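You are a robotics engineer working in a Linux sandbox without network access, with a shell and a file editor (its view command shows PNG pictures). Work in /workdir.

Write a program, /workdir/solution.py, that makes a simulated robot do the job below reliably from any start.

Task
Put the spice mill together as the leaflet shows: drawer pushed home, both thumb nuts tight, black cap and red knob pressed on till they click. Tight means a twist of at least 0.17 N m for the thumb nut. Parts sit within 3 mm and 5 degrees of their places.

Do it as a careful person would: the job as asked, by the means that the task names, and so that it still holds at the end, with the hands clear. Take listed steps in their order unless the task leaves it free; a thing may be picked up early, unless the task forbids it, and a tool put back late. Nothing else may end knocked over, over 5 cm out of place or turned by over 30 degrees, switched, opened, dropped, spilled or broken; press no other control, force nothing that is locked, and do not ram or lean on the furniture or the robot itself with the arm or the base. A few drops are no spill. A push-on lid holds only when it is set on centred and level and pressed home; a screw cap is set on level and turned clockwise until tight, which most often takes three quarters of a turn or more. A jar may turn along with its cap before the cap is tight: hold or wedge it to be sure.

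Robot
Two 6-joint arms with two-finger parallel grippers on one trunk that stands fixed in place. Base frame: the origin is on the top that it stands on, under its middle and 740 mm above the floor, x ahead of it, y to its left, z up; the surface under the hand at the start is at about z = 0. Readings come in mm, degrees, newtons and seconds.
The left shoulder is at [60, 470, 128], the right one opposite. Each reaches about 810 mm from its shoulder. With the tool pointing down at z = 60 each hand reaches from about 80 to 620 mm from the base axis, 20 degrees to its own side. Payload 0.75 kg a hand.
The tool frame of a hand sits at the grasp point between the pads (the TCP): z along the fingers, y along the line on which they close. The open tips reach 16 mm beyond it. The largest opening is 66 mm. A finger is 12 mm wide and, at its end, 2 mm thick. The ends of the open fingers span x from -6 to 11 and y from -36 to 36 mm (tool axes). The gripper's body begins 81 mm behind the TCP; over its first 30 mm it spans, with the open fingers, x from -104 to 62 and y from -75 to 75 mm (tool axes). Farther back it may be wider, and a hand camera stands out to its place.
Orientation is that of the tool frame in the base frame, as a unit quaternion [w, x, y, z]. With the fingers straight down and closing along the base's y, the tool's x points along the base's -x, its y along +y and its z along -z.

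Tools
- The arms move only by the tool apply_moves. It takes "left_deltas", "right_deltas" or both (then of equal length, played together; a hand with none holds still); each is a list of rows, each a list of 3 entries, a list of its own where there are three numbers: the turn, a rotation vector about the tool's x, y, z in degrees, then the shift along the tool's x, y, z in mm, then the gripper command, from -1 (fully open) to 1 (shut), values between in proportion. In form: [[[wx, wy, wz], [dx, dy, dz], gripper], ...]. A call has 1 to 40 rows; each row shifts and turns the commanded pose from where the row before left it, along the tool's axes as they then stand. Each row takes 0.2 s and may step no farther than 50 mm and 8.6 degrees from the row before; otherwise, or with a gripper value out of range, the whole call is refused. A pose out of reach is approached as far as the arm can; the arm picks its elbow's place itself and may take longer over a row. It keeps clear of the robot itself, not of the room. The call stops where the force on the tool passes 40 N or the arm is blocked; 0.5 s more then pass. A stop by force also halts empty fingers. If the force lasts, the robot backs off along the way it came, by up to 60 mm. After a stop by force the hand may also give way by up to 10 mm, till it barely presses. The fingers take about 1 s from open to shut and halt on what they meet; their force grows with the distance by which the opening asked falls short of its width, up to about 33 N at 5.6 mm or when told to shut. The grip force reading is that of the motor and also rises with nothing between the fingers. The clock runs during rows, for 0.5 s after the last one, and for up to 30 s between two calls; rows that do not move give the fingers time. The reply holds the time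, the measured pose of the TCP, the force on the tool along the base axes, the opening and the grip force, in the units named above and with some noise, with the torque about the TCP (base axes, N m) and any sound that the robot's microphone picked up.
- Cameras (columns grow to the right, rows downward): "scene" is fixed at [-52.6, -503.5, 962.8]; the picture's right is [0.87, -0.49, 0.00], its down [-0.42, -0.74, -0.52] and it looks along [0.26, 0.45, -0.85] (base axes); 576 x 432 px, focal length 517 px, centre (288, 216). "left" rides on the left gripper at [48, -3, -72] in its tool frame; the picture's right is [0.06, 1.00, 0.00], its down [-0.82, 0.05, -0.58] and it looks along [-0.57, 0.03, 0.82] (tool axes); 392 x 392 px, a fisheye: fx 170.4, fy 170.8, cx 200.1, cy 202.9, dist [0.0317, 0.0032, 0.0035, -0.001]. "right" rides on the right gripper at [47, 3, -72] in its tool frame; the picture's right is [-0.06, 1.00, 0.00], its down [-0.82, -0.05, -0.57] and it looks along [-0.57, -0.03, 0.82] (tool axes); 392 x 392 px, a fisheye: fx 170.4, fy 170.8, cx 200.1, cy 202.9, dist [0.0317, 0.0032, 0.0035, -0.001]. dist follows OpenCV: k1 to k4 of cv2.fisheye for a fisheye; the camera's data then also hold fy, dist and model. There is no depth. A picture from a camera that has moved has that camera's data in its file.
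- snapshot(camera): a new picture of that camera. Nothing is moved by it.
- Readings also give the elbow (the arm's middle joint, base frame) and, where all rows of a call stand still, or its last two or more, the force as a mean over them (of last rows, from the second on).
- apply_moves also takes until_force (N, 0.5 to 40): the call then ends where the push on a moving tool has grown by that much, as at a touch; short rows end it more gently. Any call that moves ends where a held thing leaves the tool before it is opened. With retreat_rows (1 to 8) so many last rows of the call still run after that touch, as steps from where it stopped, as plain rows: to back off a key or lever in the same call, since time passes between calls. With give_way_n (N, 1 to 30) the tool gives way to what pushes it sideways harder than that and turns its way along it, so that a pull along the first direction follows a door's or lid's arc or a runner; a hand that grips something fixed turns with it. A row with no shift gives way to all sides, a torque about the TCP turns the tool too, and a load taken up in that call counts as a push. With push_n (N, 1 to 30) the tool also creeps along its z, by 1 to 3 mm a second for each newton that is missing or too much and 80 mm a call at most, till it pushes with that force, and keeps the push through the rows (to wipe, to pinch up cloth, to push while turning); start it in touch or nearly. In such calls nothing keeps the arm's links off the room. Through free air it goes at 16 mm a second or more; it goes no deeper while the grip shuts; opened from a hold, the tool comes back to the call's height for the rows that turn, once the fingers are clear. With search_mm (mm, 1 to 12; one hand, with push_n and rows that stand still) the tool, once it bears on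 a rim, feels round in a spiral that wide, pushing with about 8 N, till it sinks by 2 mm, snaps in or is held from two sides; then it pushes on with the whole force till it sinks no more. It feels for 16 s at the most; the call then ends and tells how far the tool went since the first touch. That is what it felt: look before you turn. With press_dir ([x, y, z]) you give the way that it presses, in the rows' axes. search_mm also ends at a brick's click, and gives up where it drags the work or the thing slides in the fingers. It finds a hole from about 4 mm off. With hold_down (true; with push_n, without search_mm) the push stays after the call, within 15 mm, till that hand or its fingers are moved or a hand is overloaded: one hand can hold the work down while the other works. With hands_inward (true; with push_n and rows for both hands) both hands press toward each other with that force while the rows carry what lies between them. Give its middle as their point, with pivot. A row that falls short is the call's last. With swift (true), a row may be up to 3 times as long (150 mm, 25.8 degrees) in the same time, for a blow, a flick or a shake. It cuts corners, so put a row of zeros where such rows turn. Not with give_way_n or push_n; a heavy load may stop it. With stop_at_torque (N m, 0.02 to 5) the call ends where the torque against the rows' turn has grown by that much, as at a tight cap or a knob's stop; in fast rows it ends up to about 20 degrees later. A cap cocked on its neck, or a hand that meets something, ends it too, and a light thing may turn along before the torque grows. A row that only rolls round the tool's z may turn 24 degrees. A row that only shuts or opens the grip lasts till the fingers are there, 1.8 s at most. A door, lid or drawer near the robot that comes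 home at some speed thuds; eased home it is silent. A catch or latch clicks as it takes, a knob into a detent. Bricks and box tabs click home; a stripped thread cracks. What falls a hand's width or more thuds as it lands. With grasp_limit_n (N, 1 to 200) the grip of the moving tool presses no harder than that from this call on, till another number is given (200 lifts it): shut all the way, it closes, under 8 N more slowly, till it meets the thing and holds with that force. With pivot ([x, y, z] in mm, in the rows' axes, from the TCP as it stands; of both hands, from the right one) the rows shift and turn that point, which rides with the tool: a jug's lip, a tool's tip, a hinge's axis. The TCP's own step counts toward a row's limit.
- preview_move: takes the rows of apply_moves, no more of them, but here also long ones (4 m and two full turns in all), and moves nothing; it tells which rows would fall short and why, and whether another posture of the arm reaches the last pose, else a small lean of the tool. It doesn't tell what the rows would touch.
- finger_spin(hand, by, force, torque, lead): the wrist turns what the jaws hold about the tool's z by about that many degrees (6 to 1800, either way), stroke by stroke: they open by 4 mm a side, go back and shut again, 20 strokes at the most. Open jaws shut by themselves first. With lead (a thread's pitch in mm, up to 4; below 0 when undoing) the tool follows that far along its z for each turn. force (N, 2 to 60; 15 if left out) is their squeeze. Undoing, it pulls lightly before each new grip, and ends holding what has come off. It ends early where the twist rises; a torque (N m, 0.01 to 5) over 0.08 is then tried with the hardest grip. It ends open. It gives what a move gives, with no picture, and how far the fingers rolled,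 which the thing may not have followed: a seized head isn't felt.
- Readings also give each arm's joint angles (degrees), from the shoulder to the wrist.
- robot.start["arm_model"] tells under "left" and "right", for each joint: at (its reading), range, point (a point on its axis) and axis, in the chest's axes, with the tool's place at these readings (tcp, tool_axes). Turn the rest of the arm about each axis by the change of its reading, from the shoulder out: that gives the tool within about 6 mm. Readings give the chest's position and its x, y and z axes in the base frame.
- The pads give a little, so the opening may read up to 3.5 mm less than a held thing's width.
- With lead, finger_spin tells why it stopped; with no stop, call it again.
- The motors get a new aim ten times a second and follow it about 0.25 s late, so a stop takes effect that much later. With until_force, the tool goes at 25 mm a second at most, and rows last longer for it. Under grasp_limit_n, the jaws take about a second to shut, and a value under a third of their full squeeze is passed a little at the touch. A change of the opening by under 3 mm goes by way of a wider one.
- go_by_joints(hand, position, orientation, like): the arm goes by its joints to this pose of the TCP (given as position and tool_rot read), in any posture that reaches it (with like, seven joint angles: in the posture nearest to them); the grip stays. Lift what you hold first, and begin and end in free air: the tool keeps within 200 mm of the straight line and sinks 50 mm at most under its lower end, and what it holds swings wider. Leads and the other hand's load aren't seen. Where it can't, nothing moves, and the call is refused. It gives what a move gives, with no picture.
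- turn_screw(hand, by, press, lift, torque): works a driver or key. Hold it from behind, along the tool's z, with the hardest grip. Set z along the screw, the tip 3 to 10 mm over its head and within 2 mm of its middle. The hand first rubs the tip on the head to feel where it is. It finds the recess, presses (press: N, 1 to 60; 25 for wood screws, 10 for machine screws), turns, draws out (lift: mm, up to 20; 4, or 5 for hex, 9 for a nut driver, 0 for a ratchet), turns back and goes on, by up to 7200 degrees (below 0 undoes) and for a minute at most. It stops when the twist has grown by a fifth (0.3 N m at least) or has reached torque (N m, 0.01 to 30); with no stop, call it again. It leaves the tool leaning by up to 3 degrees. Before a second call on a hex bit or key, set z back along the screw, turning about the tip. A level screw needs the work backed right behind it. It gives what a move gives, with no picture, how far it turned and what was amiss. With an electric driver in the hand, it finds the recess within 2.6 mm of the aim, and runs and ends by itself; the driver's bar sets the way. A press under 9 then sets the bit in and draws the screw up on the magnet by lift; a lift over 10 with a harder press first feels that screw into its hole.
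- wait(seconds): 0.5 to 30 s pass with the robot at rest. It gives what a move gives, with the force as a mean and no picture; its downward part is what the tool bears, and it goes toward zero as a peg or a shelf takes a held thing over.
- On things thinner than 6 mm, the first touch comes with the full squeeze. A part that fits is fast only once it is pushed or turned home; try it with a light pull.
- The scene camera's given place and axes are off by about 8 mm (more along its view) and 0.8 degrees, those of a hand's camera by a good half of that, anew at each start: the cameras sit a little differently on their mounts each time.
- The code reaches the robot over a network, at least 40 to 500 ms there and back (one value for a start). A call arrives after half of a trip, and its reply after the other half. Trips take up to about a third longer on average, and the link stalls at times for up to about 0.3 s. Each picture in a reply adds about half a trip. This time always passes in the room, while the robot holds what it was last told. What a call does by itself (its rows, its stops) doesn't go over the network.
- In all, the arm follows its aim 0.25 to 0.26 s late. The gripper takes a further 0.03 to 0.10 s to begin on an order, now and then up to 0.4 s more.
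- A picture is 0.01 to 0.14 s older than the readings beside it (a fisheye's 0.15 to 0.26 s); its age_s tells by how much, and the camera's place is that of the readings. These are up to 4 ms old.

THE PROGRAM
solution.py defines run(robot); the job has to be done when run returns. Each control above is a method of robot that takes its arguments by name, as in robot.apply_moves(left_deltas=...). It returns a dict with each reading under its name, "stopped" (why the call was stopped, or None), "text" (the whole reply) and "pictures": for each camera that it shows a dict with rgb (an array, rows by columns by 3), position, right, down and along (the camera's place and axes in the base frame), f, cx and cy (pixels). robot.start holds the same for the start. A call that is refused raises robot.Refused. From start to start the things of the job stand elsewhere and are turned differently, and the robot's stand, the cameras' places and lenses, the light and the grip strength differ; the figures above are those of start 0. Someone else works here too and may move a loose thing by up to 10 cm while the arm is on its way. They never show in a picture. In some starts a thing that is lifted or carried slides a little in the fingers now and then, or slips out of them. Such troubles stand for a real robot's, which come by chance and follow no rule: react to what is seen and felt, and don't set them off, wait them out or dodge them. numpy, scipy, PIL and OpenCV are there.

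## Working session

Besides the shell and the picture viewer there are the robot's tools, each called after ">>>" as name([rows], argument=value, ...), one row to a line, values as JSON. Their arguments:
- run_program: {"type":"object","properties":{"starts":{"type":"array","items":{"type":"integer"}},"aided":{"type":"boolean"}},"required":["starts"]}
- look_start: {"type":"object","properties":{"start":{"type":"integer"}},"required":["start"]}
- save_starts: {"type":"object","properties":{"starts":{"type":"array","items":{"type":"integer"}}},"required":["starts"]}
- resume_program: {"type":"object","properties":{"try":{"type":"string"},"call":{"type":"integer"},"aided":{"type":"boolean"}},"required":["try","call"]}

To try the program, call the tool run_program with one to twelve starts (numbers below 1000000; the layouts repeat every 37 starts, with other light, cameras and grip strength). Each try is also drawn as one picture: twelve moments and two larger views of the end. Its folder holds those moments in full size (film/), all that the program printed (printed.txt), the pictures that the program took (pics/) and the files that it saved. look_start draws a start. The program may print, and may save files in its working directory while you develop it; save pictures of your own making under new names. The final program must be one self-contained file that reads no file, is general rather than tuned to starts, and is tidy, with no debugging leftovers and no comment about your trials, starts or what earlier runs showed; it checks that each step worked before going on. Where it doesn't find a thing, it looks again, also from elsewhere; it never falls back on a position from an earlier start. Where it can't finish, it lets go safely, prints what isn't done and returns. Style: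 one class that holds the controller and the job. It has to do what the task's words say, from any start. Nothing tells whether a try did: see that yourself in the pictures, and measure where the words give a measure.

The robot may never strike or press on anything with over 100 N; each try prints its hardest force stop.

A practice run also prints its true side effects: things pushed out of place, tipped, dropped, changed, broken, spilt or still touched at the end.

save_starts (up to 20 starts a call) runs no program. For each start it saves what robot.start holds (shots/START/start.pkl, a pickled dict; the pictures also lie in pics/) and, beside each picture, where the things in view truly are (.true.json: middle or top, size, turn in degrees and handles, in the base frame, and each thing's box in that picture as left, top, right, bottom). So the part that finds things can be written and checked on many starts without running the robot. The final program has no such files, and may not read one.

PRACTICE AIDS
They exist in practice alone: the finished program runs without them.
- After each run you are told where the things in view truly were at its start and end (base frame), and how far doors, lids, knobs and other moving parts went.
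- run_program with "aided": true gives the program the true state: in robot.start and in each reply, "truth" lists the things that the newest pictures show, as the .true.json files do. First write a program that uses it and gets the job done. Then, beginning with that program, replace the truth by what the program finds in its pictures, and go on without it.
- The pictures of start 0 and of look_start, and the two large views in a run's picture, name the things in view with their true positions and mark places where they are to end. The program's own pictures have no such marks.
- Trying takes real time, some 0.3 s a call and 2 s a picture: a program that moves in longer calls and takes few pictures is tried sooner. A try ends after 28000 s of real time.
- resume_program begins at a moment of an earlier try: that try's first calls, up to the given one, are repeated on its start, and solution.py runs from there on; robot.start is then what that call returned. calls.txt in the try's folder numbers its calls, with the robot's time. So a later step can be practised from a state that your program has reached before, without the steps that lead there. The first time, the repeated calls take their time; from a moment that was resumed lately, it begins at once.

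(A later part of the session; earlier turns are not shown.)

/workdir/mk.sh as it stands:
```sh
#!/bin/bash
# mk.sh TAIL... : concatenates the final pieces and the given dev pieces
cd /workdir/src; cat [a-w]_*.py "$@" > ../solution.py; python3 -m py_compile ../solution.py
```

```bash
cd /workdir && ./mk.sh x_log.py x9.py && cat src/x_log.py src/x9.py && cat src/p_job.py
```

```text
import time,pickle,os,glob,copy
np.set_printoptions(precision=2,suppress=True,linewidth=200)
class Logger:
    def __init__(s,robot):
        s.r=robot; s.start=robot.start; s.Refused=robot.Refused; s.calls=[]; s.log=[]; s.last=robot.start; s.tag=''; s.notes=[]; s.truth=robot.start.get('truth'); s.base=0; s.f=open('notes.txt','w')
    def __getattr__(s,name):
        def call(**kw):
            t=time.time(); r=getattr(s.r,name)(**kw)
            lean={k:v for k,v in r.items() if k not in('pictures','truth')}
            s.calls.append((name,kw,lean,time.time()-t,s.tag))
            if name=='snapshot':
                s.log.append(dict(cam=kw['camera'],tag=s.tag,pic=r['pictures'][kw['camera']],truth=r.get('truth'),read={k:v for k,v in s.last.items() if k not in('pictures','truth')},call=len(s.calls)))
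                s.truth=r.get('truth')
            elif 't' in r:
                s.last=r
                opts={k:v for k,v in kw.items() if 'deltas' not in k and name!='go_by_joints'}
                if r.get('stopped') or set(opts)-{'grasp_limit_n'} or any(w in r['text'].lower() for w in('sound','heard','click','thud')):
                    s.say('   call',s.base+len(s.calls),name,opts,'STOP',r.get('stopped'),'|',' / '.join(l for l in r['text'].split('\n') if not l.startswith(('left_','right_','chest','t:'))))
            return r
        return call
    def say(s,*a): print(*a,file=s.f,flush=True)
    def save(s): pickle.dump(dict(log=s.log,calls=s.calls,start=dict(s.start),notes=s.notes,base=s.base),open('log.pkl','wb'))
TRUE={'drawer':'mill drawer','ring burr':'ring burr','spindle':'burr spindle','hopper':'copper hopper','bridge':'mill bridge','thumb nut':'thumb nut','spacer':'spacer collar','crank':'mill crank','red knob':'crank knob','black cap':'spindle cap'}
FORMS={k:v for k,v in globals().items() if isinstance(v,Record) and hasattr(v,'solids')}
class P(pickle.Pickler):
    def persistent_id(s,o):
        if isinstance(o,Logger): return 'robot'
        if isinstance(o,Record):
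            for k,v in FORMS.items():
                if v is o: return k
class U(pickle.Unpickler):
    def persistent_load(s,k): return s.robot if k=='robot' else FORMS[k]
def rel_truth(truth,name):
    if not truth: return ''
    mill=[t for t in truth if 'body' in t['name']]
    if not mill: return ''
    M=pose([*mill[0]['centre'][:2],0],rot(Z*mill[0]['yaw']))@shift(0,27.5)
    return ' '.join(f"true{apply(inv(M),t['centre']).round(1)} y{wrap(t['yaw']-mill[0]['yaw']):.0f} t{t['tilt']}" for t in truth if t['name']==TRUE[name] and norm(apply(inv(M),t['centre'])[:2])<170)
def off_truth(truth,part):
    ts=[t for t in truth or [] if t['name']==TRUE[part.name]]
    if not ts: return ''
    c=apply(part.place,part.form.middle); t=min(ts,key=lambda t:norm(c-t['centre']))
    return f" err{(c-t['centre']).round()} T{t['tilt']}"+(f" y{wrap(heading(part.place[:3,0])-t['yaw'],part.period):.0f}" if part.period else '')
class Dev(MillAssembler):
    def note(s,what,value,part=None,place=None):
        if place is not None:
            kept,part.place=part.place,place; s.note(what,value,part); part.place=kept; return
        if what=='TROUBLE':
            s.troubles=getattr(s,'troubles',0)+1
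            if s.troubles>16: s.robot.say('TROUBLE',value); raise RuntimeError('too many troubles')
        lg=s.robot; f=lambda v: ' '.join(map(f,v)) if isinstance(v,tuple) else ('%.2f'%v if isinstance(v,float) else str(v))
        o=f'{lg.base+len(lg.calls)} p{len(lg.log)-1} {lg.last["t"]:.0f}s {part.name if part else ""} {what} {f(value)}'
        if part is not None:
            if part.place is not None and not part.seated: o+=f' @{apply(part.place,part.form.middle).round(1)} t{tilt_of(part.place):.1f}'+off_truth(lg.truth,part)
            elif part.held is not None and part.place is None: o+=f' held{apply(part.held,part.grip).round(1)} ax{np.degrees(part.held[:2,2]).round(1)} '+rel_truth(lg.truth,part.name)
            else: o+=' '+rel_truth(lg.truth,part.name)
        lg.say(o)
        if lg.log:
            arm=s.arms[lg.log[-1]['cam']=='right']
            if lg.log[-1]['call']==len(lg.calls):
                cam=s.tool_at(arm)@arm.mount; key=lambda form:[k for k,v in FORMS.items() if v is form][0]
                lg.log[-1]['shapes']=[(key(t.form),inv(cam)@t.place) for t in s.parts+[s.fixtures['mill']] if t.place is not None]+([(key(arm.holding.form),inv(arm.mount)@arm.holding.held)] if arm.holding else [])
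                lg.log[-1].update(mount=arm.mount,camera=cam,tag=what)
    def checkpoint(s,name):
        views,s.views=s.views,[]
        with open(f'ck_{name}.pkl','wb') as f: P(f).dump((vars(s),s.robot.base+len(s.robot.calls)))
        s.views=views; s.robot.say('CHECKPOINT',name,s.robot.base+len(s.robot.calls))
    @classmethod
    def restore(cls,lg,run,name):
        with open(glob.glob(f'/workdir/runs/{run}/ck_{name}.pkl')[0],'rb') as f: u=U(f); u.robot=lg; d,lg.base=u.load()
        m=cls.__new__(cls); vars(m).update(d)
        for p,q in zip(m.parts,part_list()): vars(p).update({k:v for k,v in vars(q).items() if k not in('place','held','seated','move','lost','done','seat','holder')})
        m.whim=0.0; m.troubles=0
        for a in m.arms: a.reluctance=0.0
        return m
    def true_parts(s,truth):
        for name,tn in TRUE.items():
            ts=[t for t in truth if t['name']==tn]
            for part,t in zip([p for p in s.parts if p.name==name],ts):
                part.place=pose(t['centre'],rot(Z*t['yaw']))@shift(*-part.form.middle)
    def install(s,part):
        s.robot.say('=====',part.name); super().install(part); s.checkpoint(str([p is part for p in s.parts].index(True)+1))
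    def prepare_table(s):
        if not s.parts[0].place is None: return
        super().prepare_table(); s.checkpoint('0')
def guarded(f):
    def run(robot):
        import traceback
        lg=Logger(robot); t0=time.time()
        try: f(lg)
        except Exception: lg.say(traceback.format_exc()[-900:]); print('CRASH')
        finally: lg.say('END t',lg.last['t'],'cpu',round(time.process_time()),'real',round(time.time()-t0),'in calls',round(sum(c[3] for c in lg.calls)),'MB',__import__('resource').getrusage(0).ru_maxrss//1024); lg.save()
    return run


@guarded
def run(lg):
    Dev(lg).run()

    # ------------------------------------------------------------ the job

    def push_till_click(self, arm, forces):
        for force in forces:
            if not self.clicked:
                self.press(arm, force, [pose()] * 12)

    def turn_crank(self, yaw):
        """Notes that the crank, and with it the knob's seat, now points this way."""
        crank, knob = self.part(CRANK), self.part(KNOB)
        crank.sits = turn(Z * (yaw - heading(crank.sits[:3, 0]))) @ crank.sits
        knob.sits = knob.seat = turn(Z * yaw) @ shift(*KNOB_SEAT)
        self.move_mill(self.fixtures['mill'].place)

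    def set_on(self, part):
        """Puts a part on the mill from above; the knob and the cap are pressed till they click."""
        arm, goal = self.fetch(part)
        self.bring(arm, part, goal)
        self.clicked = False
        self.lower(arm, part, goal)
        if part.clicks:
            self.push_till_click(arm, (9, 15, 22))
            if part.form is KNOB:
                self.turn_crank(heading(self.in_mill(arm, part)[:3, 3]))
                goal = part.seat
            if not self.clicked and self.whim < 1:
                raise Trouble('the %s does not click' % part.name)
            part.done = self.clicked
        proud = self.leave(arm, part, goal, part.rest + 4.5)
        if part.form is NUT and proud < -0.5:
            part.seated, part.place = False, part.place @ part.flips[0]
            raise Trouble('the %s is upside down and slides down its stud' % part.name)
        if proud > part.rest + 4.5:
            part.seated = False
            raise Trouble('the %s does not sit right' % part.name)

    def press_home(self, part):
        """Presses on top of a part with the shut fingers till it clicks."""
        top = apply(part.sits, part.form.high * Z)
        arm, stance = self.stance_at(top + 2 * Z, range(0, 360, 30), (0, 10, 20), 0, [part],
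                                     (PAD_X, 0, TIP))
        self.clicked = False
        self.straddle(arm, stance, 0)
        self.push_till_click(arm, (12, 20, 30))
        self.lift(arm)
        if not self.clicked:
            raise Trouble('the %s does not click' % part.name)

    def square_crank(self):
        """Turns the crank back to its mark by its knob, if it has moved off."""
        crank, knob = self.part(CRANK), self.part(KNOB)
        crank.done = False
        for _ in range(3):
            view = self.peer(apply(self.fixtures['mill'].place @ crank.sits, 35 * X), 70)
            self.inspect(view, crank, turn(Z * heading(crank.sits[:3, 0])) @ crank.seat)
            yaw = heading(crank.sits[:3, 0])
            self.turn_crank(yaw)
            if abs(yaw) < 2:
                crank.done = True
                return
            opening = min(40 + 2.5 * abs(yaw), 66)
            self.pinch(KNOB_SEAT + knob.usual_hold['grip'], (0, 180), opening, [knob])
            self.turn_crank(0)
        raise Trouble('the crank does not stay at its mark')

    def install(self, part):
        """Does the leaflet's step for a part, or what is left of it."""
        form = part.form
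        if form is CRANK and not part.seated and len(self.free_arms()) == 2:
            self.square_spindle()
        if form is KNOB and not part.seated:
            self.turn_crank(heading(self.part(CRANK).sits[:3, 0]))
        if not part.seated:
            (self.slide_in if form is DRAWER else self.set_on)(part)
        if form is DRAWER:
            self.push_home(part)
        elif form is NUT:
            self.screw_down(part)
        elif part.clicks and not part.done:
            self.press_home(part)
        part.done = True

    def check_drawer(self):
        drawer = self.part(DRAWER)
        drawer.done = False
        if self.drawer_gap(drawer) > 2.5:
            self.push_home(drawer)
        drawer.done = True

    def put_aside(self):
        """Sets down what the hands hold."""
        for arm in self.arms:
            if arm.holding is not None:
                move = self.aside_move(arm, arm.holding, inv(arm.holding.held))
                if np.isinf(move.cost):
                    raise Trouble('there is no room for the %s' % arm.holding.name)
                self.take_turn(arm)
                self.set_down(arm, arm.holding, move.goal)

    def raise_hands(self):
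        """Opens the fingers where they are shut on something fixed, and lifts hands that are low."""
        for arm in self.arms:
            if self.tool_at(arm)[2, 3] < 225:
                self.relax(arm)
                if arm.holding is None and arm.grip == 1:
                    self.set_opening(arm, min(arm.width + 9, 66))
                self.lift(arm, 45)

    def withdraw(self):
        self.mill_lost = False
        self.raise_hands()
        self.put_aside()
        for arm in sorted(self.arms, key=lambda arm: arm.side * self.tool_at(arm)[1, 3]):
            self.park(arm)

    def recover(self, regrip):
        """Gets the hands clear after a trouble, and finds the mill if it has been moved."""
        held = [arm.holding for arm in self.arms if arm.holding is not None]
        for part in held:
            part.holder = None
        self.raise_hands()
        if self.mill_lost:
            self.find_mill()
        if regrip and not any(part.form is SPINDLE for part in held):
            self.put_aside()

    def persist(self, step, *things):
        """Does a step, and tries it again from where a trouble has left things."""
        for attempt in range(ATTEMPTS):
            self.whim = 0.5 * attempt
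            for arm in self.arms:
                arm.reluctance = self.random.uniform(0, max(attempt - 1, 0))
            try:
                if attempt:
                    self.recover(attempt % 3 == 0)
                return step(*things)
            except Trouble as trouble:
                self.note('TROUBLE', str(trouble))
                if attempt == ATTEMPTS - 1:
                    raise

    def prepare_table(self):
        self.persist(self.survey)
        self.persist(self.find_parts)
        self.views = []
        self.share_out_nuts()
        for part in self.parts[1:]:
            self.persist(self.clear_the_way, part)

    def build(self):
        for part in self.parts:
            if not part.done:
                self.persist(self.install, part)
        self.persist(self.square_crank)
        self.persist(self.check_drawer)

    def run(self):
        try:
            self.prepare_table()
            self.build()
        except Trouble as trouble:
            print('Stopped, because %s.' % trouble)
        try:
            self.persist(self.withdraw)
        except Trouble as trouble:
            print('The hands are not clear, because %s.' % trouble)
        undone = [part.name for part in self.parts if not part.done]
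        print('Not done: %s.' % ', '.join(undone) if undone else 'The spice mill is put together.')


def run(robot):
    MillAssembler(robot).run()
```

```bash
cd /workdir && cat src/f_parts.py src/k_pick.py
```

```text
# ---------------------------------------------------------------- the things on the table

STUDS = (-42.0, 42.0)
CRANK_THROW, NUT_WIDTH = 70.0, 24.6
DRAWER_NOSE, DRAWER_KNOB = np.array([0, 55.5, 0]), np.array([0, -55, 18.5])
SPINDLE_SQUARE, KNOB_SEAT = np.array([0, 0, 164.5]), np.array([CRANK_THROW, 0, 157])
LEAFLET_LEAN, SPINDLE_LYING = 27.0, 96.0
LOOK_ALIKES = {'drawer': ((Z, 9 * Y), (Y, 17.7 * Z)), 'ring burr': ((X, 11.4 * Z),),
               'hopper': ((X, 23 * Z),), 'thumb nut': ((X, 9.5 * Z),), 'black cap': ((X, 7 * Z),),
               'crank': ((X, 2 * Z), (Z, 35 * X)), 'red knob': ((X, 18 * Z),)}
UPSIDE_DOWN_BONUS = {'thumb nut': 0.11, 'black cap': 0.02}
END_TO_END = {'drawer': (35.5, 23), 'bridge': (8, 5), 'thumb nut': (14, 0), 'spacer': (17.5, 3),
              'crank': (14, 4), 'red knob': (36, 0), 'black cap': (15.5, 0)}
HOLDERS = {'spindle': shift(70, 75, 6), 'bridge': shift(-43, 15, 25)}

MILL = shape([box((-70, 70), (-115, 60), (0, 12)), box((-52.2, 52.2), (-52.2, 52.2), (12, 80)),
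              box((-36, 36), (-52.25, -52.2), (57, 72)),
              box((-25, 25), (-25, 25), (74, 80), cut=True), rod(18, 52, 74, cut=True),
              box((-29.7, 29.7), (-52.2, 44), (12, 52), cut=True, mouth=-Y),
              rod(8, 55, 64), rod(4.5, 57, 64, cut=True)]
             + [rod(6, 80, 127.5, at=(x, 0)) for x in STUDS]
             + [rod(3, 127.5, 148, at=(x, 0)) for x in STUDS], 5.0, 45)
WORKS_BOARD = shape([box((-120, 120), (-115, 115), (0, 17))], 9.0, 8)
CRANK_BOARD = shape([box((-100, 100), (-80, 80), (0, 10))], 7.0, 8)
LEAFLET = shape([box((-210, 210), (0, 1), (0, 297))], 12.0, 4)

DRAWER = shape([box((-27.7, 27.7), (-33.2, 55.5), (0, 35.5)),
                box((-29.4, 29.4), (-37.7, -33.2), (0, 35.5)),
                box((-23.9, 23.9), (-33.2, 51.8), (3.7, 35.5), cut=True),
                lathe([(-55, 4.5), (-52.3, 7.4), (-37.7, 3.2)], at=(0, 18.5), axis=1)], 4.0, 45)
RING = shape([rod(16.7, 0, 8.7), box((-24, 24), (-24, 24), (8.7, 14)), rod(18.5, 14, 26),
              lathe([(0, 13), (26, 15)], cut=True)], 3.0)
SPINDLE = shape([rod(4, 0, 8.5), lathe([(8.5, 13), (21, 13), (36.6, 6)]), rod(4.1, 36.6, 95.3),
                 box((-3, 3), (-3, 3), (95.3, 110.6)), rod(2.6, 110.6, 121)], 2.5)
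SPINDLE_HEAD = shape([rod(4.1, 80, 95.3)] + SPINDLE.solids[3:], 1.5)
HOPPER = shape([lathe([(0, 22.4), (10.5, 22.4), (27, 28.3), (45.5, 29)]),
                lathe([(0, 20.2), (10.5, 20.2), (27, 26.3), (45.5, 27.4)], cut=True)], 3.5, 60)
BRIDGE = shape([box((-54, 54), (-11, 11), (0, 8)), rod(4.4, 0, 8, cut=True)]
               + [rod(3.4, 0, 8, at=(x, 0), cut=True) for x in STUDS], 3.0)
NUT = shape([rod(7, 0, 5), rod(12.4, 5, 14), rod(3, 0, 14, cut=True)], 2.0)
SPACER = shape([rod(9, 0, 17.5), rod(4.4, 0, 17.5, cut=True)], 2.0)
CRANK = shape([rod(11, 0, 14), box((0, 71), (-7.9, 7.9), (0, 4)), rod(7.9, 0, 4, at=(71, 0)),
               rod(3.8, 4, 19, at=(CRANK_THROW, 0)), rod(2.5, 19, 21, at=(CRANK_THROW, 0), edges=False),
               box((-3.1, 3.1), (-3.1, 3.1), (0, 14), cut=True)], 2.5)
KNOB = shape([lathe([(0, 9), (16, 9), (21, 12), (30.3, 12.6), (36, 8)]), rod(3.7, 0, 0.4)], 2.2)
CAP = shape([rod(8, 0, 14), lathe([(14, 6), (16, 1)], edges=False), rod(2.8, 0, 0.4)], 1.8)

MILL_BULK = shape([box((-54, 54), (-54, 54), (0, 82), edges=False),
                   box((-56, 56), (-28, 28), (82, 150), edges=False)], probes=8)
POLE = shape([rod(55, 0, 90, edges=False), rod(32, 90, 900, edges=False)])
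ARM_BASE = shape([rod(105, 0, 25, edges=False), rod(75, 25, 170, edges=False)])
OTHER_WORK = shape([box((100, 900), (235, 700), (0, 130), edges=False)])
UNSURVEYED = shape([box((100, 900), (-900, 900), (0, 150), edges=False),
                    box((520, 900), (-900, 900), (0, 270), edges=False)])


def hold(grip, width, yaws=range(0, 360, 15), frame=np.eye(3)):
    """A way to hold a part: at grip, where it is width wide, with the hand at one of the yaws
    round the z axis of frame."""
    return dict(grip=np.array(grip, float), width=width, yaws=yaws, frame=frame)


def other_holds(part):
    """Holds for a part that lies so that the usual one fails: by its flange, or end to end."""
    if part.form is RING:
        return [hold(11.4 * Z, 48, range(0, 360, 90))]
    if part.name not in END_TO_END or not 50 < tilt_of(part.place) < 130:
        return []
    length, rise = END_TO_END[part.name]
    up = unit(part.place[2, :3] * (1, 1, 0))
    return [hold(length / 2 * Z + rise * up, length, (0, 180), np.array([np.cross(Z, up), Z, up]).T)]


def part_list():
    """The parts in the leaflet's order.

    tone is the part's lightness, redness and yellowness against the table. seat is its place on
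    the mill, and period the turn after which it fits again. stops are the heights over the seat
    at which it meets something, and rest that to which it sinks without force.
    """
    def part(name, form, tone, seat, period, usual_hold, stops, rest=0):
        return Record(name=name, form=form, tone=tone, seat=shift(*seat), period=period,
                      usual_hold=usual_hold, stops=stops, rest=rest, holder=HOLDERS.get(name),
                      flips=[turn(180 * axis, about) for axis, about in LOOK_ALIKES.get(name, ())],
                      clicks=form is KNOB or form is CAP, place=None, held=None, move=None,
                      blanks=[], rise=0, known_pitch=False, lost=False, seated=False, done=False,
                      **usual_hold)

    brass, by_rim = (0.8, 0.09, 0.55), hold(9.5 * Z, NUT_WIDTH)
    return [
        part('drawer', DRAWER, (0.88, 0.12, 0.24), (0, -19.5, 15), 360,
             hold((0, -14, 25), 55.4, (90,)), ()),
        part('ring burr', RING, (0.72, 0.01, 0), (0, 0, 67), 90, hold(25.5 * Z, 37), (50, 14)),
        part('spindle', SPINDLE, (0.5, 0.09, 0.2), (0, 0, 56.5), 90, hold(88 * Z, 8.2), (35.5,)),
        part('hopper', HOPPER, (0.45, 0.27, 0.45), (0, 0, 81), 0, hold(38 * Z, 57.5), (97.5, 12)),
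        part('bridge', BRIDGE, (0.47, 0.01, 0), (0, 0, 127.5), 180, hold(4 * Z, 22, (0, 180)),
             (50, 20.5)),
        part('thumb nut', NUT, brass, (STUDS[0], 0, 135.5), 0, by_rim, (12.5,), 5.5),
        part('thumb nut', NUT, brass, (STUDS[1], 0, 135.5), 0, by_rim, (12.5,), 5.5),
        part('spacer', SPACER, (1.3, 0.01, 0), (0, 0, 135.5), 0, hold(11 * Z, 18), (42,)),
        part('crank', CRANK, (0.9, 0.01, 0), (0, 0, 153), 360, hold(11 * Z, 22), (24.5,)),
        part('red knob', KNOB, (0.67, 0.5, 0.18), KNOB_SEAT, 0, hold(26 * Z, 24.6), (17,), 3),
        part('black cap', CAP, (0.42, 0.01, 0), (0, 0, 167.5), 0, hold(9 * Z, 16), (10,), 3)]


def opening_for(part):
    return min(max(part.width + 15, 24), 66)


def way_out(part):
    """The direction in which a part comes off the mill."""
    return -Y if part.form is DRAWER else Z


def off_colour(part, tones):
    """How unlike the part's colour these tones are; about 1 is usual for the part itself."""
    light, red, yellow = part.tone
    return ((np.log(tones[..., 0] / light) / 0.35) ** 2 + ((tones[..., 1] - red) / 0.08) ** 2
            + ((tones[..., 2] - yellow) / (0.07 + 0.35 * yellow)) ** 2)

    # ------------------------------------------------------------ measuring close up

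    def refit(self, part, views, spread, tilt):
        """Fits a part that lies on the table to pictures; says how well it fits."""
        form, place = part.form, part.place
        if spread > 2:
            sigma = np.array([spread, spread, 1.5, tilt, tilt, 4 * (part.period > 0)])
            place, _ = self.home_in(views, form, place, sigma, 1.0 + spread / 3)
        backs = [inv(view.camera) for view in views]
        start = np.r_[apply(place, form.middle) - apply(part.place, form.middle),
                      rotvec(place @ inv(part.place))]
        found = fit_edges([(view, form, self.covers(view.camera)) for view in views],
                          lambda x: [back @ nudge(part.place, x, form.middle) for back in backs],
                          (3 * spread, 3 * spread, 1.5, tilt, tilt, 10), (3, 2, 1.5, 1.2, 1.2), start)
        part.place = nudge(part.place, found.x, form.middle)
        return found.score

    def fit_held(self, view, part, slack):
        """Measures how the part lies in the fingers, and looks wider where it has slid.

        It slides up or down rather than across, so the fit is made in a frame that hangs plumb.
        The camera sees pitch poorly; that of a part which stood level is known from the pick.
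        """
        down = -self.tool_at(view.arm)[2, :3]
        plumb = turn(-Y * heading(down[[2, 0]]))
        seen, held = Record(**{**vars(view), 'camera': plumb @ view.arm.mount}), plumb @ part.held
        back = inv(seen.camera)

        def fit(slack, pitch, place):
            across = slack if part.form.reach > 40 else 0.4 + 0.2 * slack
            sigma = np.array([across, 0.5, slack, min(0.45 * pitch + 0.2, 0.7 * slack + 0.3), pitch, 1.5])
            if slack > 1:
                place, _ = self.home_in([seen], part.form, place, 0.7 * sigma, 2.5)
            start = np.r_[apply(place, part.grip) - apply(held, part.grip), rotvec(place @ inv(held))]
            found = fit_edges([(view, part.form, ())], lambda x: [back @ nudge(held, x, part.grip)],
                              sigma, (3, 2, 1.5, 1.2, 1.2), start)
            return found.score, inv(plumb) @ nudge(held, found.x, part.grip)

        score, part.held = fit(slack, 0.45 if part.known_pitch else 1.5 * slack, held)
        if score < 0.7 * part.usual_fit:
            turns = [pitch * Y for pitch in (0, -12, 12, -24, 24)]
            turns += [size * axis for size in (-7, 7, -16, 16) for axis in (X, Z) if part.period]
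            fits = [fit(5, 7.5, nudge(held, (0, 0, 0, 0, *way), part.grip)) for way in turns]
            slid = fit(5, 0.45, held)
            wide, place = max(fits + [slid], key=lambda entry: entry[0] + 0.05 * (entry is slid))
            self.note('wide', (score, wide, part.usual_fit))
            if wide > score + 0.06:
                part.known_pitch &= place is slid[1]
                score, part.held = wide, place
        return score

    def fit_slide(self, view, spindle):
        """Measures only how far the held spindle has slid; its burr is lost against the ring."""
        item, seen = (view, SPINDLE_HEAD, ()), inv(view.arm.mount) @ spindle.held
        found = max((fit_edges([item], lambda x: [seen @ shift(z=x[0])], [4], (2, 1.5, 1.2), [start])
                     for start in (0, 4, -4, -8, -12)),
                    key=lambda fit: fit.score - 0.008 * abs(fit.x[0]))
        spindle.held = spindle.held @ shift(z=found.x[0])
        return found.score

    def move_mill(self, place):
        self.fixtures['mill'].place = place
        for part in self.parts:
            if part.seated:
                part.place = place @ part.sits

    def assembly(self, view, place, but):
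        """The edges that a view shows of the mill at a place and of what is on it, but for some."""
        seated = [part for part in self.parts if part.seated]
        things = [(MILL, pose())] + [(part.form, part.sits) for part in seated]
        covers = [(form, inv(view.camera) @ place @ sits) for form, sits in things]
        held, points, tangents = view.arm.holding, [], []
        if held is not None:
            covers.append((held.form, inv(view.arm.mount) @ held.held))
        for k, (form, sits) in enumerate(things):
            if k == 0 or not any(seated[k - 1] is other for other in but):
                found = visible_edges(view, form, covers[k][1], covers[:k] + covers[k + 1:])
                points.append(apply(sits, found[0]))
                tangents.append(found[1] @ sits[:3, :3].T)
        return wire(points, tangents, 100 * Z)

    def fit_mill(self, view, slack, but=None):
        """Measures where the mill lies as seen from this hand; but is a part not to go by.

        The crank turns freely, so it serves only for the work on its knob.
        """
        place, back = self.fixtures['mill'].place, inv(view.camera)
        crank, knob = self.part(CRANK), self.part(KNOB)
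        but = [but, crank, knob] if knob.seated and but is not knob else [but]

        def fit(form, guess, spread):
            start = np.r_[apply(guess, form.middle) - apply(place, form.middle),
                          rotvec(guess @ inv(place))]
            found = fit_edges([(view, form, ())], lambda x: [back @ nudge(place, x, form.middle)],
                              spread * np.array([2, 2, 2, .5, .5, .7]), (4, 3, 2, 1.5, 1.2), start)
            return found.score, nudge(place, found.x, form.middle)

        edges = self.assembly(view, place, but)
        fits = [fit(edges, place, slack)]
        for spread in (3, 5, 8, 8, 12):
            if max(score for score, _ in fits) < 0.24 or spread <= max(slack, 3):
                guess, _ = self.home_in([view], edges, place,
                                        spread * np.array([1, 1, .6, .15, .15, .25]), 1 + spread / 3)
                fits.append(fit(edges, guess, spread))
        score, guess = max(fits, key=lambda entry: entry[0])
        if norm(apply(guess, edges.middle) - apply(place, edges.middle)) > 2:
            score, guess = fit(self.assembly(view, guess, but), guess, max(slack, 5))
        if score < 0.17 and fit(self.assembly(view, guess, self.parts), guess, max(slack, 5))[0] < 0.16:
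            self.mill_lost = True
            raise Trouble('the mill is not where it was')
        self.move_mill(guess)
        return score

    # ------------------------------------------------------------ picking up

    def check_on(self, arm, part, spread):
        """Measures a part that the hand is closing in on."""
        before = part.place
        tilt = 3.0 if tilt_of(before) > 6 else 0.2 if part.holder is not None else 1.0
        view = self.look(arm)
        score = part.usual_fit = self.refit(part, [view], spread, tilt)
        part.place = self.unsunk(part.form, part.place, view, 4.5)
        self.note('check', score, part)
        if score < (0.04 if part.form is SPINDLE else 0.12):
            part.place, part.lost = before, True
            raise Trouble('the %s is no longer there' % part.name)

    def pick(self, arm, part, grasp):
        self.take_turn(arm)
        self.set_opening(arm, opening_for(part))
        self.travel(arm, part.place @ grasp @ shift(z=-APPROACH))
        self.check_on(arm, part, 5)
        for _ in range(3):
            tool = part.place @ grasp
            self.reach(arm, tool @ shift(z=-18), tool[:3, 2], 1.2)
            self.check_on(arm, part, 3)
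            if norm((inv(self.tool_at(arm)) @ part.place @ grasp)[:2, 3]) < 1.3:
                break
        self.close_in(arm, part.place @ grasp)
        self.check_on(arm, part, 2)
        held = inv(self.tool_at(arm)) @ part.place
        part.known_pitch = tilt_of(part.place) < 7 and len(part.yaws) > 4
        if part.known_pitch:
            pitch = swing(held[:3, 2], self.tool_at(arm)[2, :3])[1]
            held = nudge(held, (0, 0, 0, 0, pitch * min(1, 20 / part.form.reach), 0), part.grip)
        self.set_opening(arm, 0, grasp_limit_n=200)
        self.note('shut', arm.width, part)
        if abs(arm.width - part.width) > 4:
            part.lost, part.rise = True, 2 * (arm.width > part.width)
            raise Trouble('the fingers missed the %s' % part.name)
        held[1, 3] -= apply(held, part.grip)[1]
        part.held, part.place, arm.holding = held, None, part
        self.lift(arm, 30 if part.holder is None else 45)
        if part.form is not SPINDLE:
            score = self.fit_held(self.look(arm), part, 2.0)
            self.note('held', score, part)

    def release(self, arm, part):
        self.relax(arm)
        self.set_opening(arm, part.width + 9)
        part.place, part.holder, arm.holding = self.tool_at(arm) @ part.held, None, None

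    def set_down(self, arm, part, goal):
        self.travel(arm, shift(z=40) @ goal @ inv(part.held))
        self.fit_held(self.look(arm), part, 2.0)
        self.reach(arm, shift(z=14) @ goal @ inv(part.held), -Z, 2.0)
        self.go_on(arm, shift(z=-3) @ goal @ inv(part.held))
        self.release(arm, part)
        part.lost = True
        if abs(self.tool_at(arm)[2, 1]) > 0.3:
            self.glide(arm, self.tool_at(arm) @ shift(z=-30), 10)
        self.lift(arm, 40)

    def fetch(self, part):
        """Gets the part into a hand that can put it on the mill; gives that arm and the goal."""
        for _ in range(7):
            if not any(arm.holding is part for arm in self.arms):
                if part.lost:
                    self.look_for(part)
                part.move = self.plan(part)
                self.pick(part.move.arm, part, part.move.grasp)
            arm = part.move.arm
            if not part.move.final:
                self.set_down(arm, part, part.move.goal)
                continue
            goals, entries = self.seat_goals(part)
            costs = self.put_costs(arm, part, goals, entries, inv(part.held)[None], -2)
            if np.isfinite(costs.min()):
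                return arm, inv(self.fixtures['mill'].place) @ goals[costs.argmin()]
            self.put_aside()
        raise Trouble('the %s does not come to lie well' % part.name)
```

>>> run_program(starts=[22,24,8,12,16,5], aided=true)

```text
start 22: the program ran to its end; ended at 422 s after 257 calls; force stops 0; side effects: sm hopper is still touched; picture: runs/040_start22/film.png
truly, at the start (base frame, mm): spice mill body middle [294.0, 51.0, 74.0], turned -73.0 degrees; mill drawer middle [267.0, 353.0, 35.0], turned 15.0 degrees; ring burr middle [456.0, 172.0, 13.0], turned 18.0 degrees; burr spindle middle [415.0, 250.0, 67.0], turned -90.0 degrees; copper hopper middle [491.0, 406.0, 23.0], turned -58.0 degrees; mill bridge middle [355.0, 363.0, 29.0], turned -90.0 degrees; spacer collar middle [281.0, -149.0, 9.0], turned 108.0 degrees; mill crank middle [343.0, -407.0, 11.0], turned -180.0 degrees; thumb nut middle [226.0, -338.0, 7.0], turned -167.0 degrees; thumb nut middle [307.0, -109.0, 7.0], turned 104.0 degrees; spindle cap middle [465.0, -291.0, 8.0], turned -10.0 degrees; crank knob middle [83.0, -180.0, 18.0], turned 126.0 degrees; mill works board middle [340.0, 320.0, 12.0], turned -90.0 degrees; mill crank board middle [341.0, -261.0, 5.0], turned -92.0 degrees; spice mill leaflet middle [611.0, 6.0, 133.0], turned -91.0 degrees
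truly, at the end (base frame, mm): spice mill body middle [294.0, 51.0, 74.0], turned -73.0 degrees; mill drawer middle [305.0, 54.0, 33.0], turned -73.0 degrees; ring burr middle [321.0, 58.0, 80.0], turned 17.0 degrees; burr spindle middle [321.0, 59.0, 117.0], turned -69.0 degrees; copper hopper middle [322.0, 58.0, 104.0], turned 22.0 degrees; mill bridge middle [355.0, 363.0, 29.0], turned -90.0 degrees; spacer collar middle [233.0, -75.0, 9.0], turned 112.0 degrees; mill crank middle [343.0, -407.0, 11.0], turned -180.0 degrees; thumb nut middle [226.0, -338.0, 7.0], turned -167.0 degrees; thumb nut middle [307.0, -109.0, 7.0], turned 104.0 degrees; crank knob middle [83.0, -180.0, 18.0], turned 126.0 degrees; mill works board middle [340.0, 320.0, 12.0], turned -90.0 degrees; spice mill leaflet middle [611.0, 6.0, 133.0], turned -91.0 degrees; mill crank board middle [341.0, -261.0, 5.0], turned -92.0 degrees
CRASH

start 24: the program ran to its end; ended at 312 s after 179 calls; force stops 0; side effects: sm burr is still touched; picture: runs/040_start24/film.png
truly, at the start (base frame, mm): spice mill body middle [356.0, 46.0, 74.0], turned 156.0 degrees; mill drawer middle [223.0, 267.0, 28.0], turned -30.0 degrees; ring burr middle [188.0, 432.0, 13.0], turned 167.0 degrees; burr spindle middle [442.0, 247.0, 67.0], turned -87.0 degrees; copper hopper middle [350.0, 476.0, 23.0], turned 91.0 degrees; mill bridge middle [375.0, 356.0, 29.0], turned -87.0 degrees; spacer collar middle [452.0, -222.0, 9.0], turned 119.0 degrees; mill crank middle [226.0, -321.0, 11.0], turned -114.0 degrees; thumb nut middle [209.0, -224.0, 7.0], turned 22.0 degrees; thumb nut middle [309.0, -386.0, 7.0], turned 99.0 degrees; spindle cap middle [179.0, 37.0, 8.0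], turned 52.0 degrees; crank knob middle [475.0, -374.0, 18.0], turned -93.0 degrees; mill crank board middle [340.0, -260.0, 5.0], turned -90.0 degrees; mill works board middle [363.0, 312.0, 12.0], turned -87.0 degrees; spice mill leaflet middle [607.0, -80.0, 133.0], turned -87.0 degrees
truly, at the end (base frame, mm): spice mill body middle [356.0, 46.0, 74.0], turned 156.0 degrees; mill drawer middle [352.0, 35.0, 33.0], turned 156.0 degrees; ring burr middle [190.0, 433.0, 42.0], turned 165.0 degrees; burr spindle middle [442.0, 247.0, 67.0], turned -87.0 degrees; copper hopper middle [350.0, 476.0, 23.0], turned 91.0 degrees; mill bridge middle [375.0, 356.0, 29.0], turned -87.0 degrees; spacer collar middle [452.0, -222.0, 9.0], turned 119.0 degrees; mill crank middle [226.0, -321.0, 11.0], turned -114.0 degrees; thumb nut middle [209.0, -224.0, 7.0], turned 22.0 degrees; thumb nut middle [309.0, -386.0, 7.0], turned 99.0 degrees; spindle cap middle [179.0, 37.0, 8.0], turned 52.0 degrees; crank knob middle [475.0, -374.0, 18.0], turned -93.0 degrees; shipping label middle [245.0, 620.0, 75.0], turned -90.0 degrees; label feeder middle [271.0, 620.0, 38.0], turned -90.0 degrees; mill works board middle [363.0, 312.0, 12.0], turned -87.0 degrees; marmalade jar middle [120.0, 675.0, 26.0], turned -90.0 degrees
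CRASH

start 8: the program ran to its end; ended at 546 s after 310 calls; force stops 0; side effects: sm hopper is still touched; picture: runs/040_start8/film.png
truly, at the start (base frame, mm): spice mill body middle [324.0, 14.0, 74.0], turned -100.0 degrees; mill drawer middle [290.0, 182.0, 30.0], turned -42.0 degrees; ring burr middle [437.0, 166.0, 13.0], turned 113.0 degrees; burr spindle middle [415.0, 250.0, 67.0], turned -90.0 degrees; copper hopper middle [449.0, 330.0, 40.0], turned 164.0 degrees; mill bridge middle [355.0, 363.0, 29.0], turned -90.0 degrees; spacer collar middle [419.0, -298.0, 19.0], turned -118.0 degrees; mill crank middle [196.0, -133.0, 11.0], turned -79.0 degrees; thumb nut middle [231.0, -354.0, 7.0], turned -115.0 degrees; thumb nut middle [214.0, -232.0, 7.0], turned 59.0 degrees; spindle cap middle [457.0, -230.0, 8.0], turned 125.0 degrees; crank knob middle [278.0, -437.0, 18.0], turned 178.0 degrees; mill crank board middle [340.0, -260.0, 5.0], turned -90.0 degrees; mill works board middle [340.0, 320.0, 12.0], turned -90.0 degrees; spice mill leaflet middle [612.0, -3.0, 133.0], turned -87.0 degrees
truly, at the end (base frame, mm): spice mill body middle [324.0, 14.0, 74.0], turned -100.0 degrees; mill drawer middle [336.0, 13.0, 33.0], turned -100.0 degrees; ring burr middle [352.0, 9.0, 80.0], turned -100.0 degrees; burr spindle middle [352.0, 8.0, 117.0], turned -96.0 degrees; copper hopper middle [352.0, 8.0, 104.0], turned 116.0 degrees; mill bridge middle [355.0, 363.0, 29.0], turned -90.0 degrees; spacer collar middle [419.0, -298.0, 19.0], turned -118.0 degrees; mill crank middle [196.0, -133.0, 11.0], turned -79.0 degrees; thumb nut middle [231.0, -354.0, 7.0], turned -115.0 degrees; thumb nut middle [214.0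, -232.0, 7.0], turned 59.0 degrees; spindle cap middle [457.0, -230.0, 8.0], turned 125.0 degrees; crank knob middle [278.0, -437.0, 18.0], turned 178.0 degrees; spice mill leaflet middle [612.0, -3.0, 133.0], turned -87.0 degrees; mill crank board middle [340.0, -260.0, 5.0], turned -90.0 degrees; mill works board middle [340.0, 320.0, 12.0], turned -90.0 degrees
CRASH

start 12: the program ran to its end; ended at 382 s after 231 calls; force stops 0; side effects: sm hopper is still touched; picture: runs/040_start12/film.png
truly, at the start (base frame, mm): spice mill body middle [310.0, 118.0, 74.0], turned 87.0 degrees; mill drawer middle [242.0, 274.0, 35.0], turned 26.0 degrees; ring burr middle [273.0, 507.0, 17.0], turned 133.0 degrees; burr spindle middle [370.0, 293.0, 67.0], turned -93.0 degrees; copper hopper middle [127.0, 271.0, 23.0], turned -146.0 degrees; mill bridge middle [316.0, 409.0, 29.0], turned -93.0 degrees; spacer collar middle [223.0, -227.0, 9.0], turned 150.0 degrees; mill crank middle [358.0, -314.0, 21.0], turned 52.0 degrees; thumb nut middle [284.0, -72.0, 7.0], turned 33.0 degrees; thumb nut middle [134.0, -47.0, 7.0], turned 108.0 degrees; spindle cap middle [228.0, -77.0, 8.0], turned -103.0 degrees; crank knob middle [105.0, -182.0, 18.0], turned -91.0 degrees; spice mill leaflet middle [537.0, 131.0, 133.0], turned -91.0 degrees; mill crank board middle [345.0, -232.0, 5.0], turned -86.0 degrees; mill works board middle [299.0, 366.0, 12.0], turned -93.0 degrees
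truly, at the end (base frame, mm): spice mill body middle [310.0, 118.0, 74.0], turned 87.0 degrees; mill drawer middle [299.0, 120.0, 33.0], turned 86.0 degrees; ring burr middle [282.0, 120.0, 80.0], turned 86.0 degrees; burr spindle middle [282.0, 120.0, 117.0], turned -179.0 degrees; copper hopper middle [282.0, 120.0, 118.0], turned -14.0 degrees; mill bridge middle [316.0, 409.0, 29.0], turned -93.0 degrees; spacer collar middle [223.0, -227.0, 9.0], turned 150.0 degrees; mill crank middle [358.0, -314.0, 21.0], turned 52.0 degrees; thumb nut middle [284.0, -72.0, 7.0], turned 33.0 degrees; thumb nut middle [134.0, -47.0, 7.0], turned 108.0 degrees; spindle cap middle [228.0, -77.0, 8.0], turned -103.0 degrees; crank knob middle [105.0, -182.0, 18.0], turned -91.0 degrees; spice mill leaflet middle [537.0, 131.0, 133.0], turned -91.0 degrees; mill works board middle [299.0, 366.0, 12.0], turned -93.0 degrees; mill crank board middle [345.0, -232.0, 5.0], turned -86.0 degrees
CRASH

start 16: the program ran to its end; ended at 244 s after 113 calls; force stops 0; side effects: sm drawer is still touched; picture: runs/040_start16/film.png
truly, at the start (base frame, mm): spice mill body middle [232.0, 82.0, 74.0], turned -96.0 degrees; mill drawer middle [153.0, 254.0, 35.0], turned 120.0 degrees; ring burr middle [269.0, 210.0, 13.0], turned 115.0 degrees; burr spindle middle [315.0, 300.0, 67.0], turned -90.0 degrees; copper hopper middle [392.0, 414.0, 27.0], turned 102.0 degrees; mill bridge middle [255.0, 413.0, 29.0], turned -90.0 degrees; spacer collar middle [194.0, -277.0, 19.0], turned -31.0 degrees; mill crank middle [150.0, -139.0, 21.0], turned 178.0 degrees; thumb nut middle [368.0, -37.0, 7.0], turned -133.0 degrees; thumb nut middle [290.0,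 -32.0, 7.0], turned 69.0 degrees; spindle cap middle [239.0, -189.0, 18.0], turned 172.0 degrees; crank knob middle [338.0, -131.0, 18.0], turned 44.0 degrees; spice mill leaflet middle [514.0, 59.0, 133.0], turned -89.0 degrees; mill crank board middle [197.0, -209.0, 5.0], turned -125.0 degrees; mill works board middle [240.0, 370.0, 12.0], turned -90.0 degrees
truly, at the end (base frame, mm): spice mill body middle [232.0, 82.0, 74.0], turned -96.0 degrees; mill drawer middle [194.0, 86.0, 33.0], turned -96.0 degrees; ring burr middle [269.0, 210.0, 13.0], turned 115.0 degrees; burr spindle middle [315.0, 300.0, 67.0], turned -90.0 degrees; copper hopper middle [392.0, 414.0, 27.0], turned 102.0 degrees; mill bridge middle [255.0, 413.0, 29.0], turned -90.0 degrees; spacer collar middle [194.0, -277.0, 19.0], turned -31.0 degrees; mill crank middle [150.0, -139.0, 21.0], turned 178.0 degrees; thumb nut middle [368.0, -37.0, 7.0], turned -133.0 degrees; thumb nut middle [290.0, -32.0, 7.0], turned 69.0 degrees; spindle cap middle [239.0, -189.0, 18.0], turned 172.0 degrees; crank knob middle [338.0, -131.0, 18.0], turned 44.0 degrees; mill works board middle [240.0, 370.0, 12.0], turned -90.0 degrees; mill crank board middle [197.0, -209.0, 5.0], turned -125.0 degrees; spice mill leaflet middle [514.0, 59.0, 133.0], turned -89.0 degrees
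CRASH

start 5: the program ran to its end; ended at 418 s after 261 calls; force stops 0; side effects: sm hopper is still touched; picture: runs/040_start5/film.png
truly, at the start (base frame, mm): spice mill body middle [200.0, 102.0, 74.0], turned 81.0 degrees; mill drawer middle [202.0, 270.0, 35.0], turned -76.0 degrees; ring burr middle [208.0, 445.0, 30.0], turned -117.0 degrees; burr spindle middle [384.0, 286.0, 67.0], turned -90.0 degrees; copper hopper middle [431.0, 494.0, 30.0], turned -15.0 degrees; mill bridge middle [325.0, 399.0, 29.0], turned -90.0 degrees; spacer collar middle [355.0, -207.0, 19.0], turned 140.0 degrees; mill crank middle [296.0, -104.0, 11.0], turned -21.0 degrees; thumb nut middle [398.0, -334.0, 7.0], turned -22.0 degrees; thumb nut middle [420.0, -279.0, 12.0], turned 101.0 degrees; spindle cap middle [178.0, -229.0, 8.0], turned 110.0 degrees; crank knob middle [186.0, -344.0, 18.0], turned 149.0 degrees; mill crank board middle [320.0, -229.0, 5.0], turned -83.0 degrees; spice mill leaflet middle [548.0, 88.0, 133.0], turned -89.0 degrees; mill works board middle [310.0, 356.0, 12.0], turned -90.0 degrees
truly, at the end (base frame, mm): spice mill body middle [200.0, 102.0, 74.0], turned 81.0 degrees; ring burr middle [172.0, 106.0, 80.0], turned 171.0 degrees; burr spindle middle [172.0, 106.0, 117.0], turned -113.0 degrees; copper hopper middle [172.0, 106.0, 104.0], turned 154.0 degrees; mill bridge middle [325.0, 399.0, 29.0], turned -90.0 degrees; spacer collar middle [355.0, -207.0, 19.0], turned 140.0 degrees; mill crank middle [296.0, -104.0, 11.0], turned -21.0 degrees; thumb nut middle [398.0, -334.0, 7.0], turned -22.0 degrees; thumb nut middle [420.0, -279.0, 12.0], turned 101.0 degrees; spindle cap middle [178.0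, -229.0, 8.0], turned 110.0 degrees; crank knob middle [186.0, -344.0, 18.0], turned 149.0 degrees; mill works board middle [310.0, 356.0, 12.0], turned -90.0 degrees; mill crank board middle [320.0, -229.0, 5.0], turned -83.0 degrees; spice mill leaflet middle [548.0, 88.0, 133.0], turned -89.0 degrees
CRASH
```

```bash
cd /workdir; for s in 22 24 8 12 16 5; do echo "--- $s"; tail -n 8 runs/040_start$s/notes.txt | cut -c1-200; done
```

```text
--- 22
cv2.error: OpenCV(4.12.0) /io/opencv/modules/calib3d/src/calibration_base.cpp:131: error: (-2:Unspecified error) in function 'void cv::Rodrigues(cv::InputArray, cv::OutputArray, cv::OutputArray)'
> Input matrix must be 1x3 or 3x1 for a rotation vector, or 3x3 for a rotation matrix:
>     '((srcSz == Size(3, 1) || srcSz == Size(1, 3)) && srccn == 1) || (srcSz == Size(1, 1) && srccn == 3) || (srcSz == Size(3, 3) && srccn == 1)'
> where
>     'srcSz' is [1 x 4]


END t 421.7 cpu 65 real 448 in calls 322 MB 493
--- 24
cv2.error: OpenCV(4.12.0) /io/opencv/modules/calib3d/src/calibration_base.cpp:131: error: (-2:Unspecified error) in function 'void cv::Rodrigues(cv::InputArray, cv::OutputArray, cv::OutputArray)'
> Input matrix must be 1x3 or 3x1 for a rotation vector, or 3x3 for a rotation matrix:
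>     '((srcSz == Size(3, 1) || srcSz == Size(1, 3)) && srccn == 1) || (srcSz == Size(1, 1) && srccn == 3) || (srcSz == Size(3, 3) && srccn == 1)'
> where
>     'srcSz' is [1 x 4]


END t 311.8 cpu 59 real 334 in calls 217 MB 491
--- 8
cv2.error: OpenCV(4.12.0) /io/opencv/modules/calib3d/src/calibration_base.cpp:131: error: (-2:Unspecified error) in function 'void cv::Rodrigues(cv::InputArray, cv::OutputArray, cv::OutputArray)'
> Input matrix must be 1x3 or 3x1 for a rotation vector, or 3x3 for a rotation matrix:
>     '((srcSz == Size(3, 1) || srcSz == Size(1, 3)) && srccn == 1) || (srcSz == Size(1, 1) && srccn == 3) || (srcSz == Size(3, 3) && srccn == 1)'
> where
>     'srcSz' is [1 x 4]


END t 545.2 cpu 75 real 550 in calls 415 MB 501
--- 12
cv2.error: OpenCV(4.12.0) /io/opencv/modules/calib3d/src/calibration_base.cpp:131: error: (-2:Unspecified error) in function 'void cv::Rodrigues(cv::InputArray, cv::OutputArray, cv::OutputArray)'
> Input matrix must be 1x3 or 3x1 for a rotation vector, or 3x3 for a rotation matrix:
>     '((srcSz == Size(3, 1) || srcSz == Size(1, 3)) && srccn == 1) || (srcSz == Size(1, 1) && srccn == 3) || (srcSz == Size(3, 3) && srccn == 1)'
> where
>     'srcSz' is [1 x 4]


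END t 381.5 cpu 62 real 412 in calls 293 MB 482
--- 16
cv2.error: OpenCV(4.12.0) /io/opencv/modules/calib3d/src/calibration_base.cpp:131: error: (-2:Unspecified error) in function 'void cv::Rodrigues(cv::InputArray, cv::OutputArray, cv::OutputArray)'
> Input matrix must be 1x3 or 3x1 for a rotation vector, or 3x3 for a rotation matrix:
>     '((srcSz == Size(3, 1) || srcSz == Size(1, 3)) && srccn == 1) || (srcSz == Size(1, 1) && srccn == 3) || (srcSz == Size(3, 3) && srccn == 1)'
> where
>     'srcSz' is [1 x 4]


END t 243.3 cpu 57 real 281 in calls 157 MB 482
--- 5
cv2.error: OpenCV(4.12.0) /io/opencv/modules/calib3d/src/calibration_base.cpp:131: error: (-2:Unspecified error) in function 'void cv::Rodrigues(cv::InputArray, cv::OutputArray, cv::OutputArray)'
> Input matrix must be 1x3 or 3x1 for a rotation vector, or 3x3 for a rotation matrix:
>     '((srcSz == Size(3, 1) || srcSz == Size(1, 3)) && srccn == 1) || (srcSz == Size(1, 1) && srccn == 3) || (srcSz == Size(3, 3) && srccn == 1)'
> where
>     'srcSz' is [1 x 4]


END t 417.4 cpu 63 real 499 in calls 368 MB 482
```

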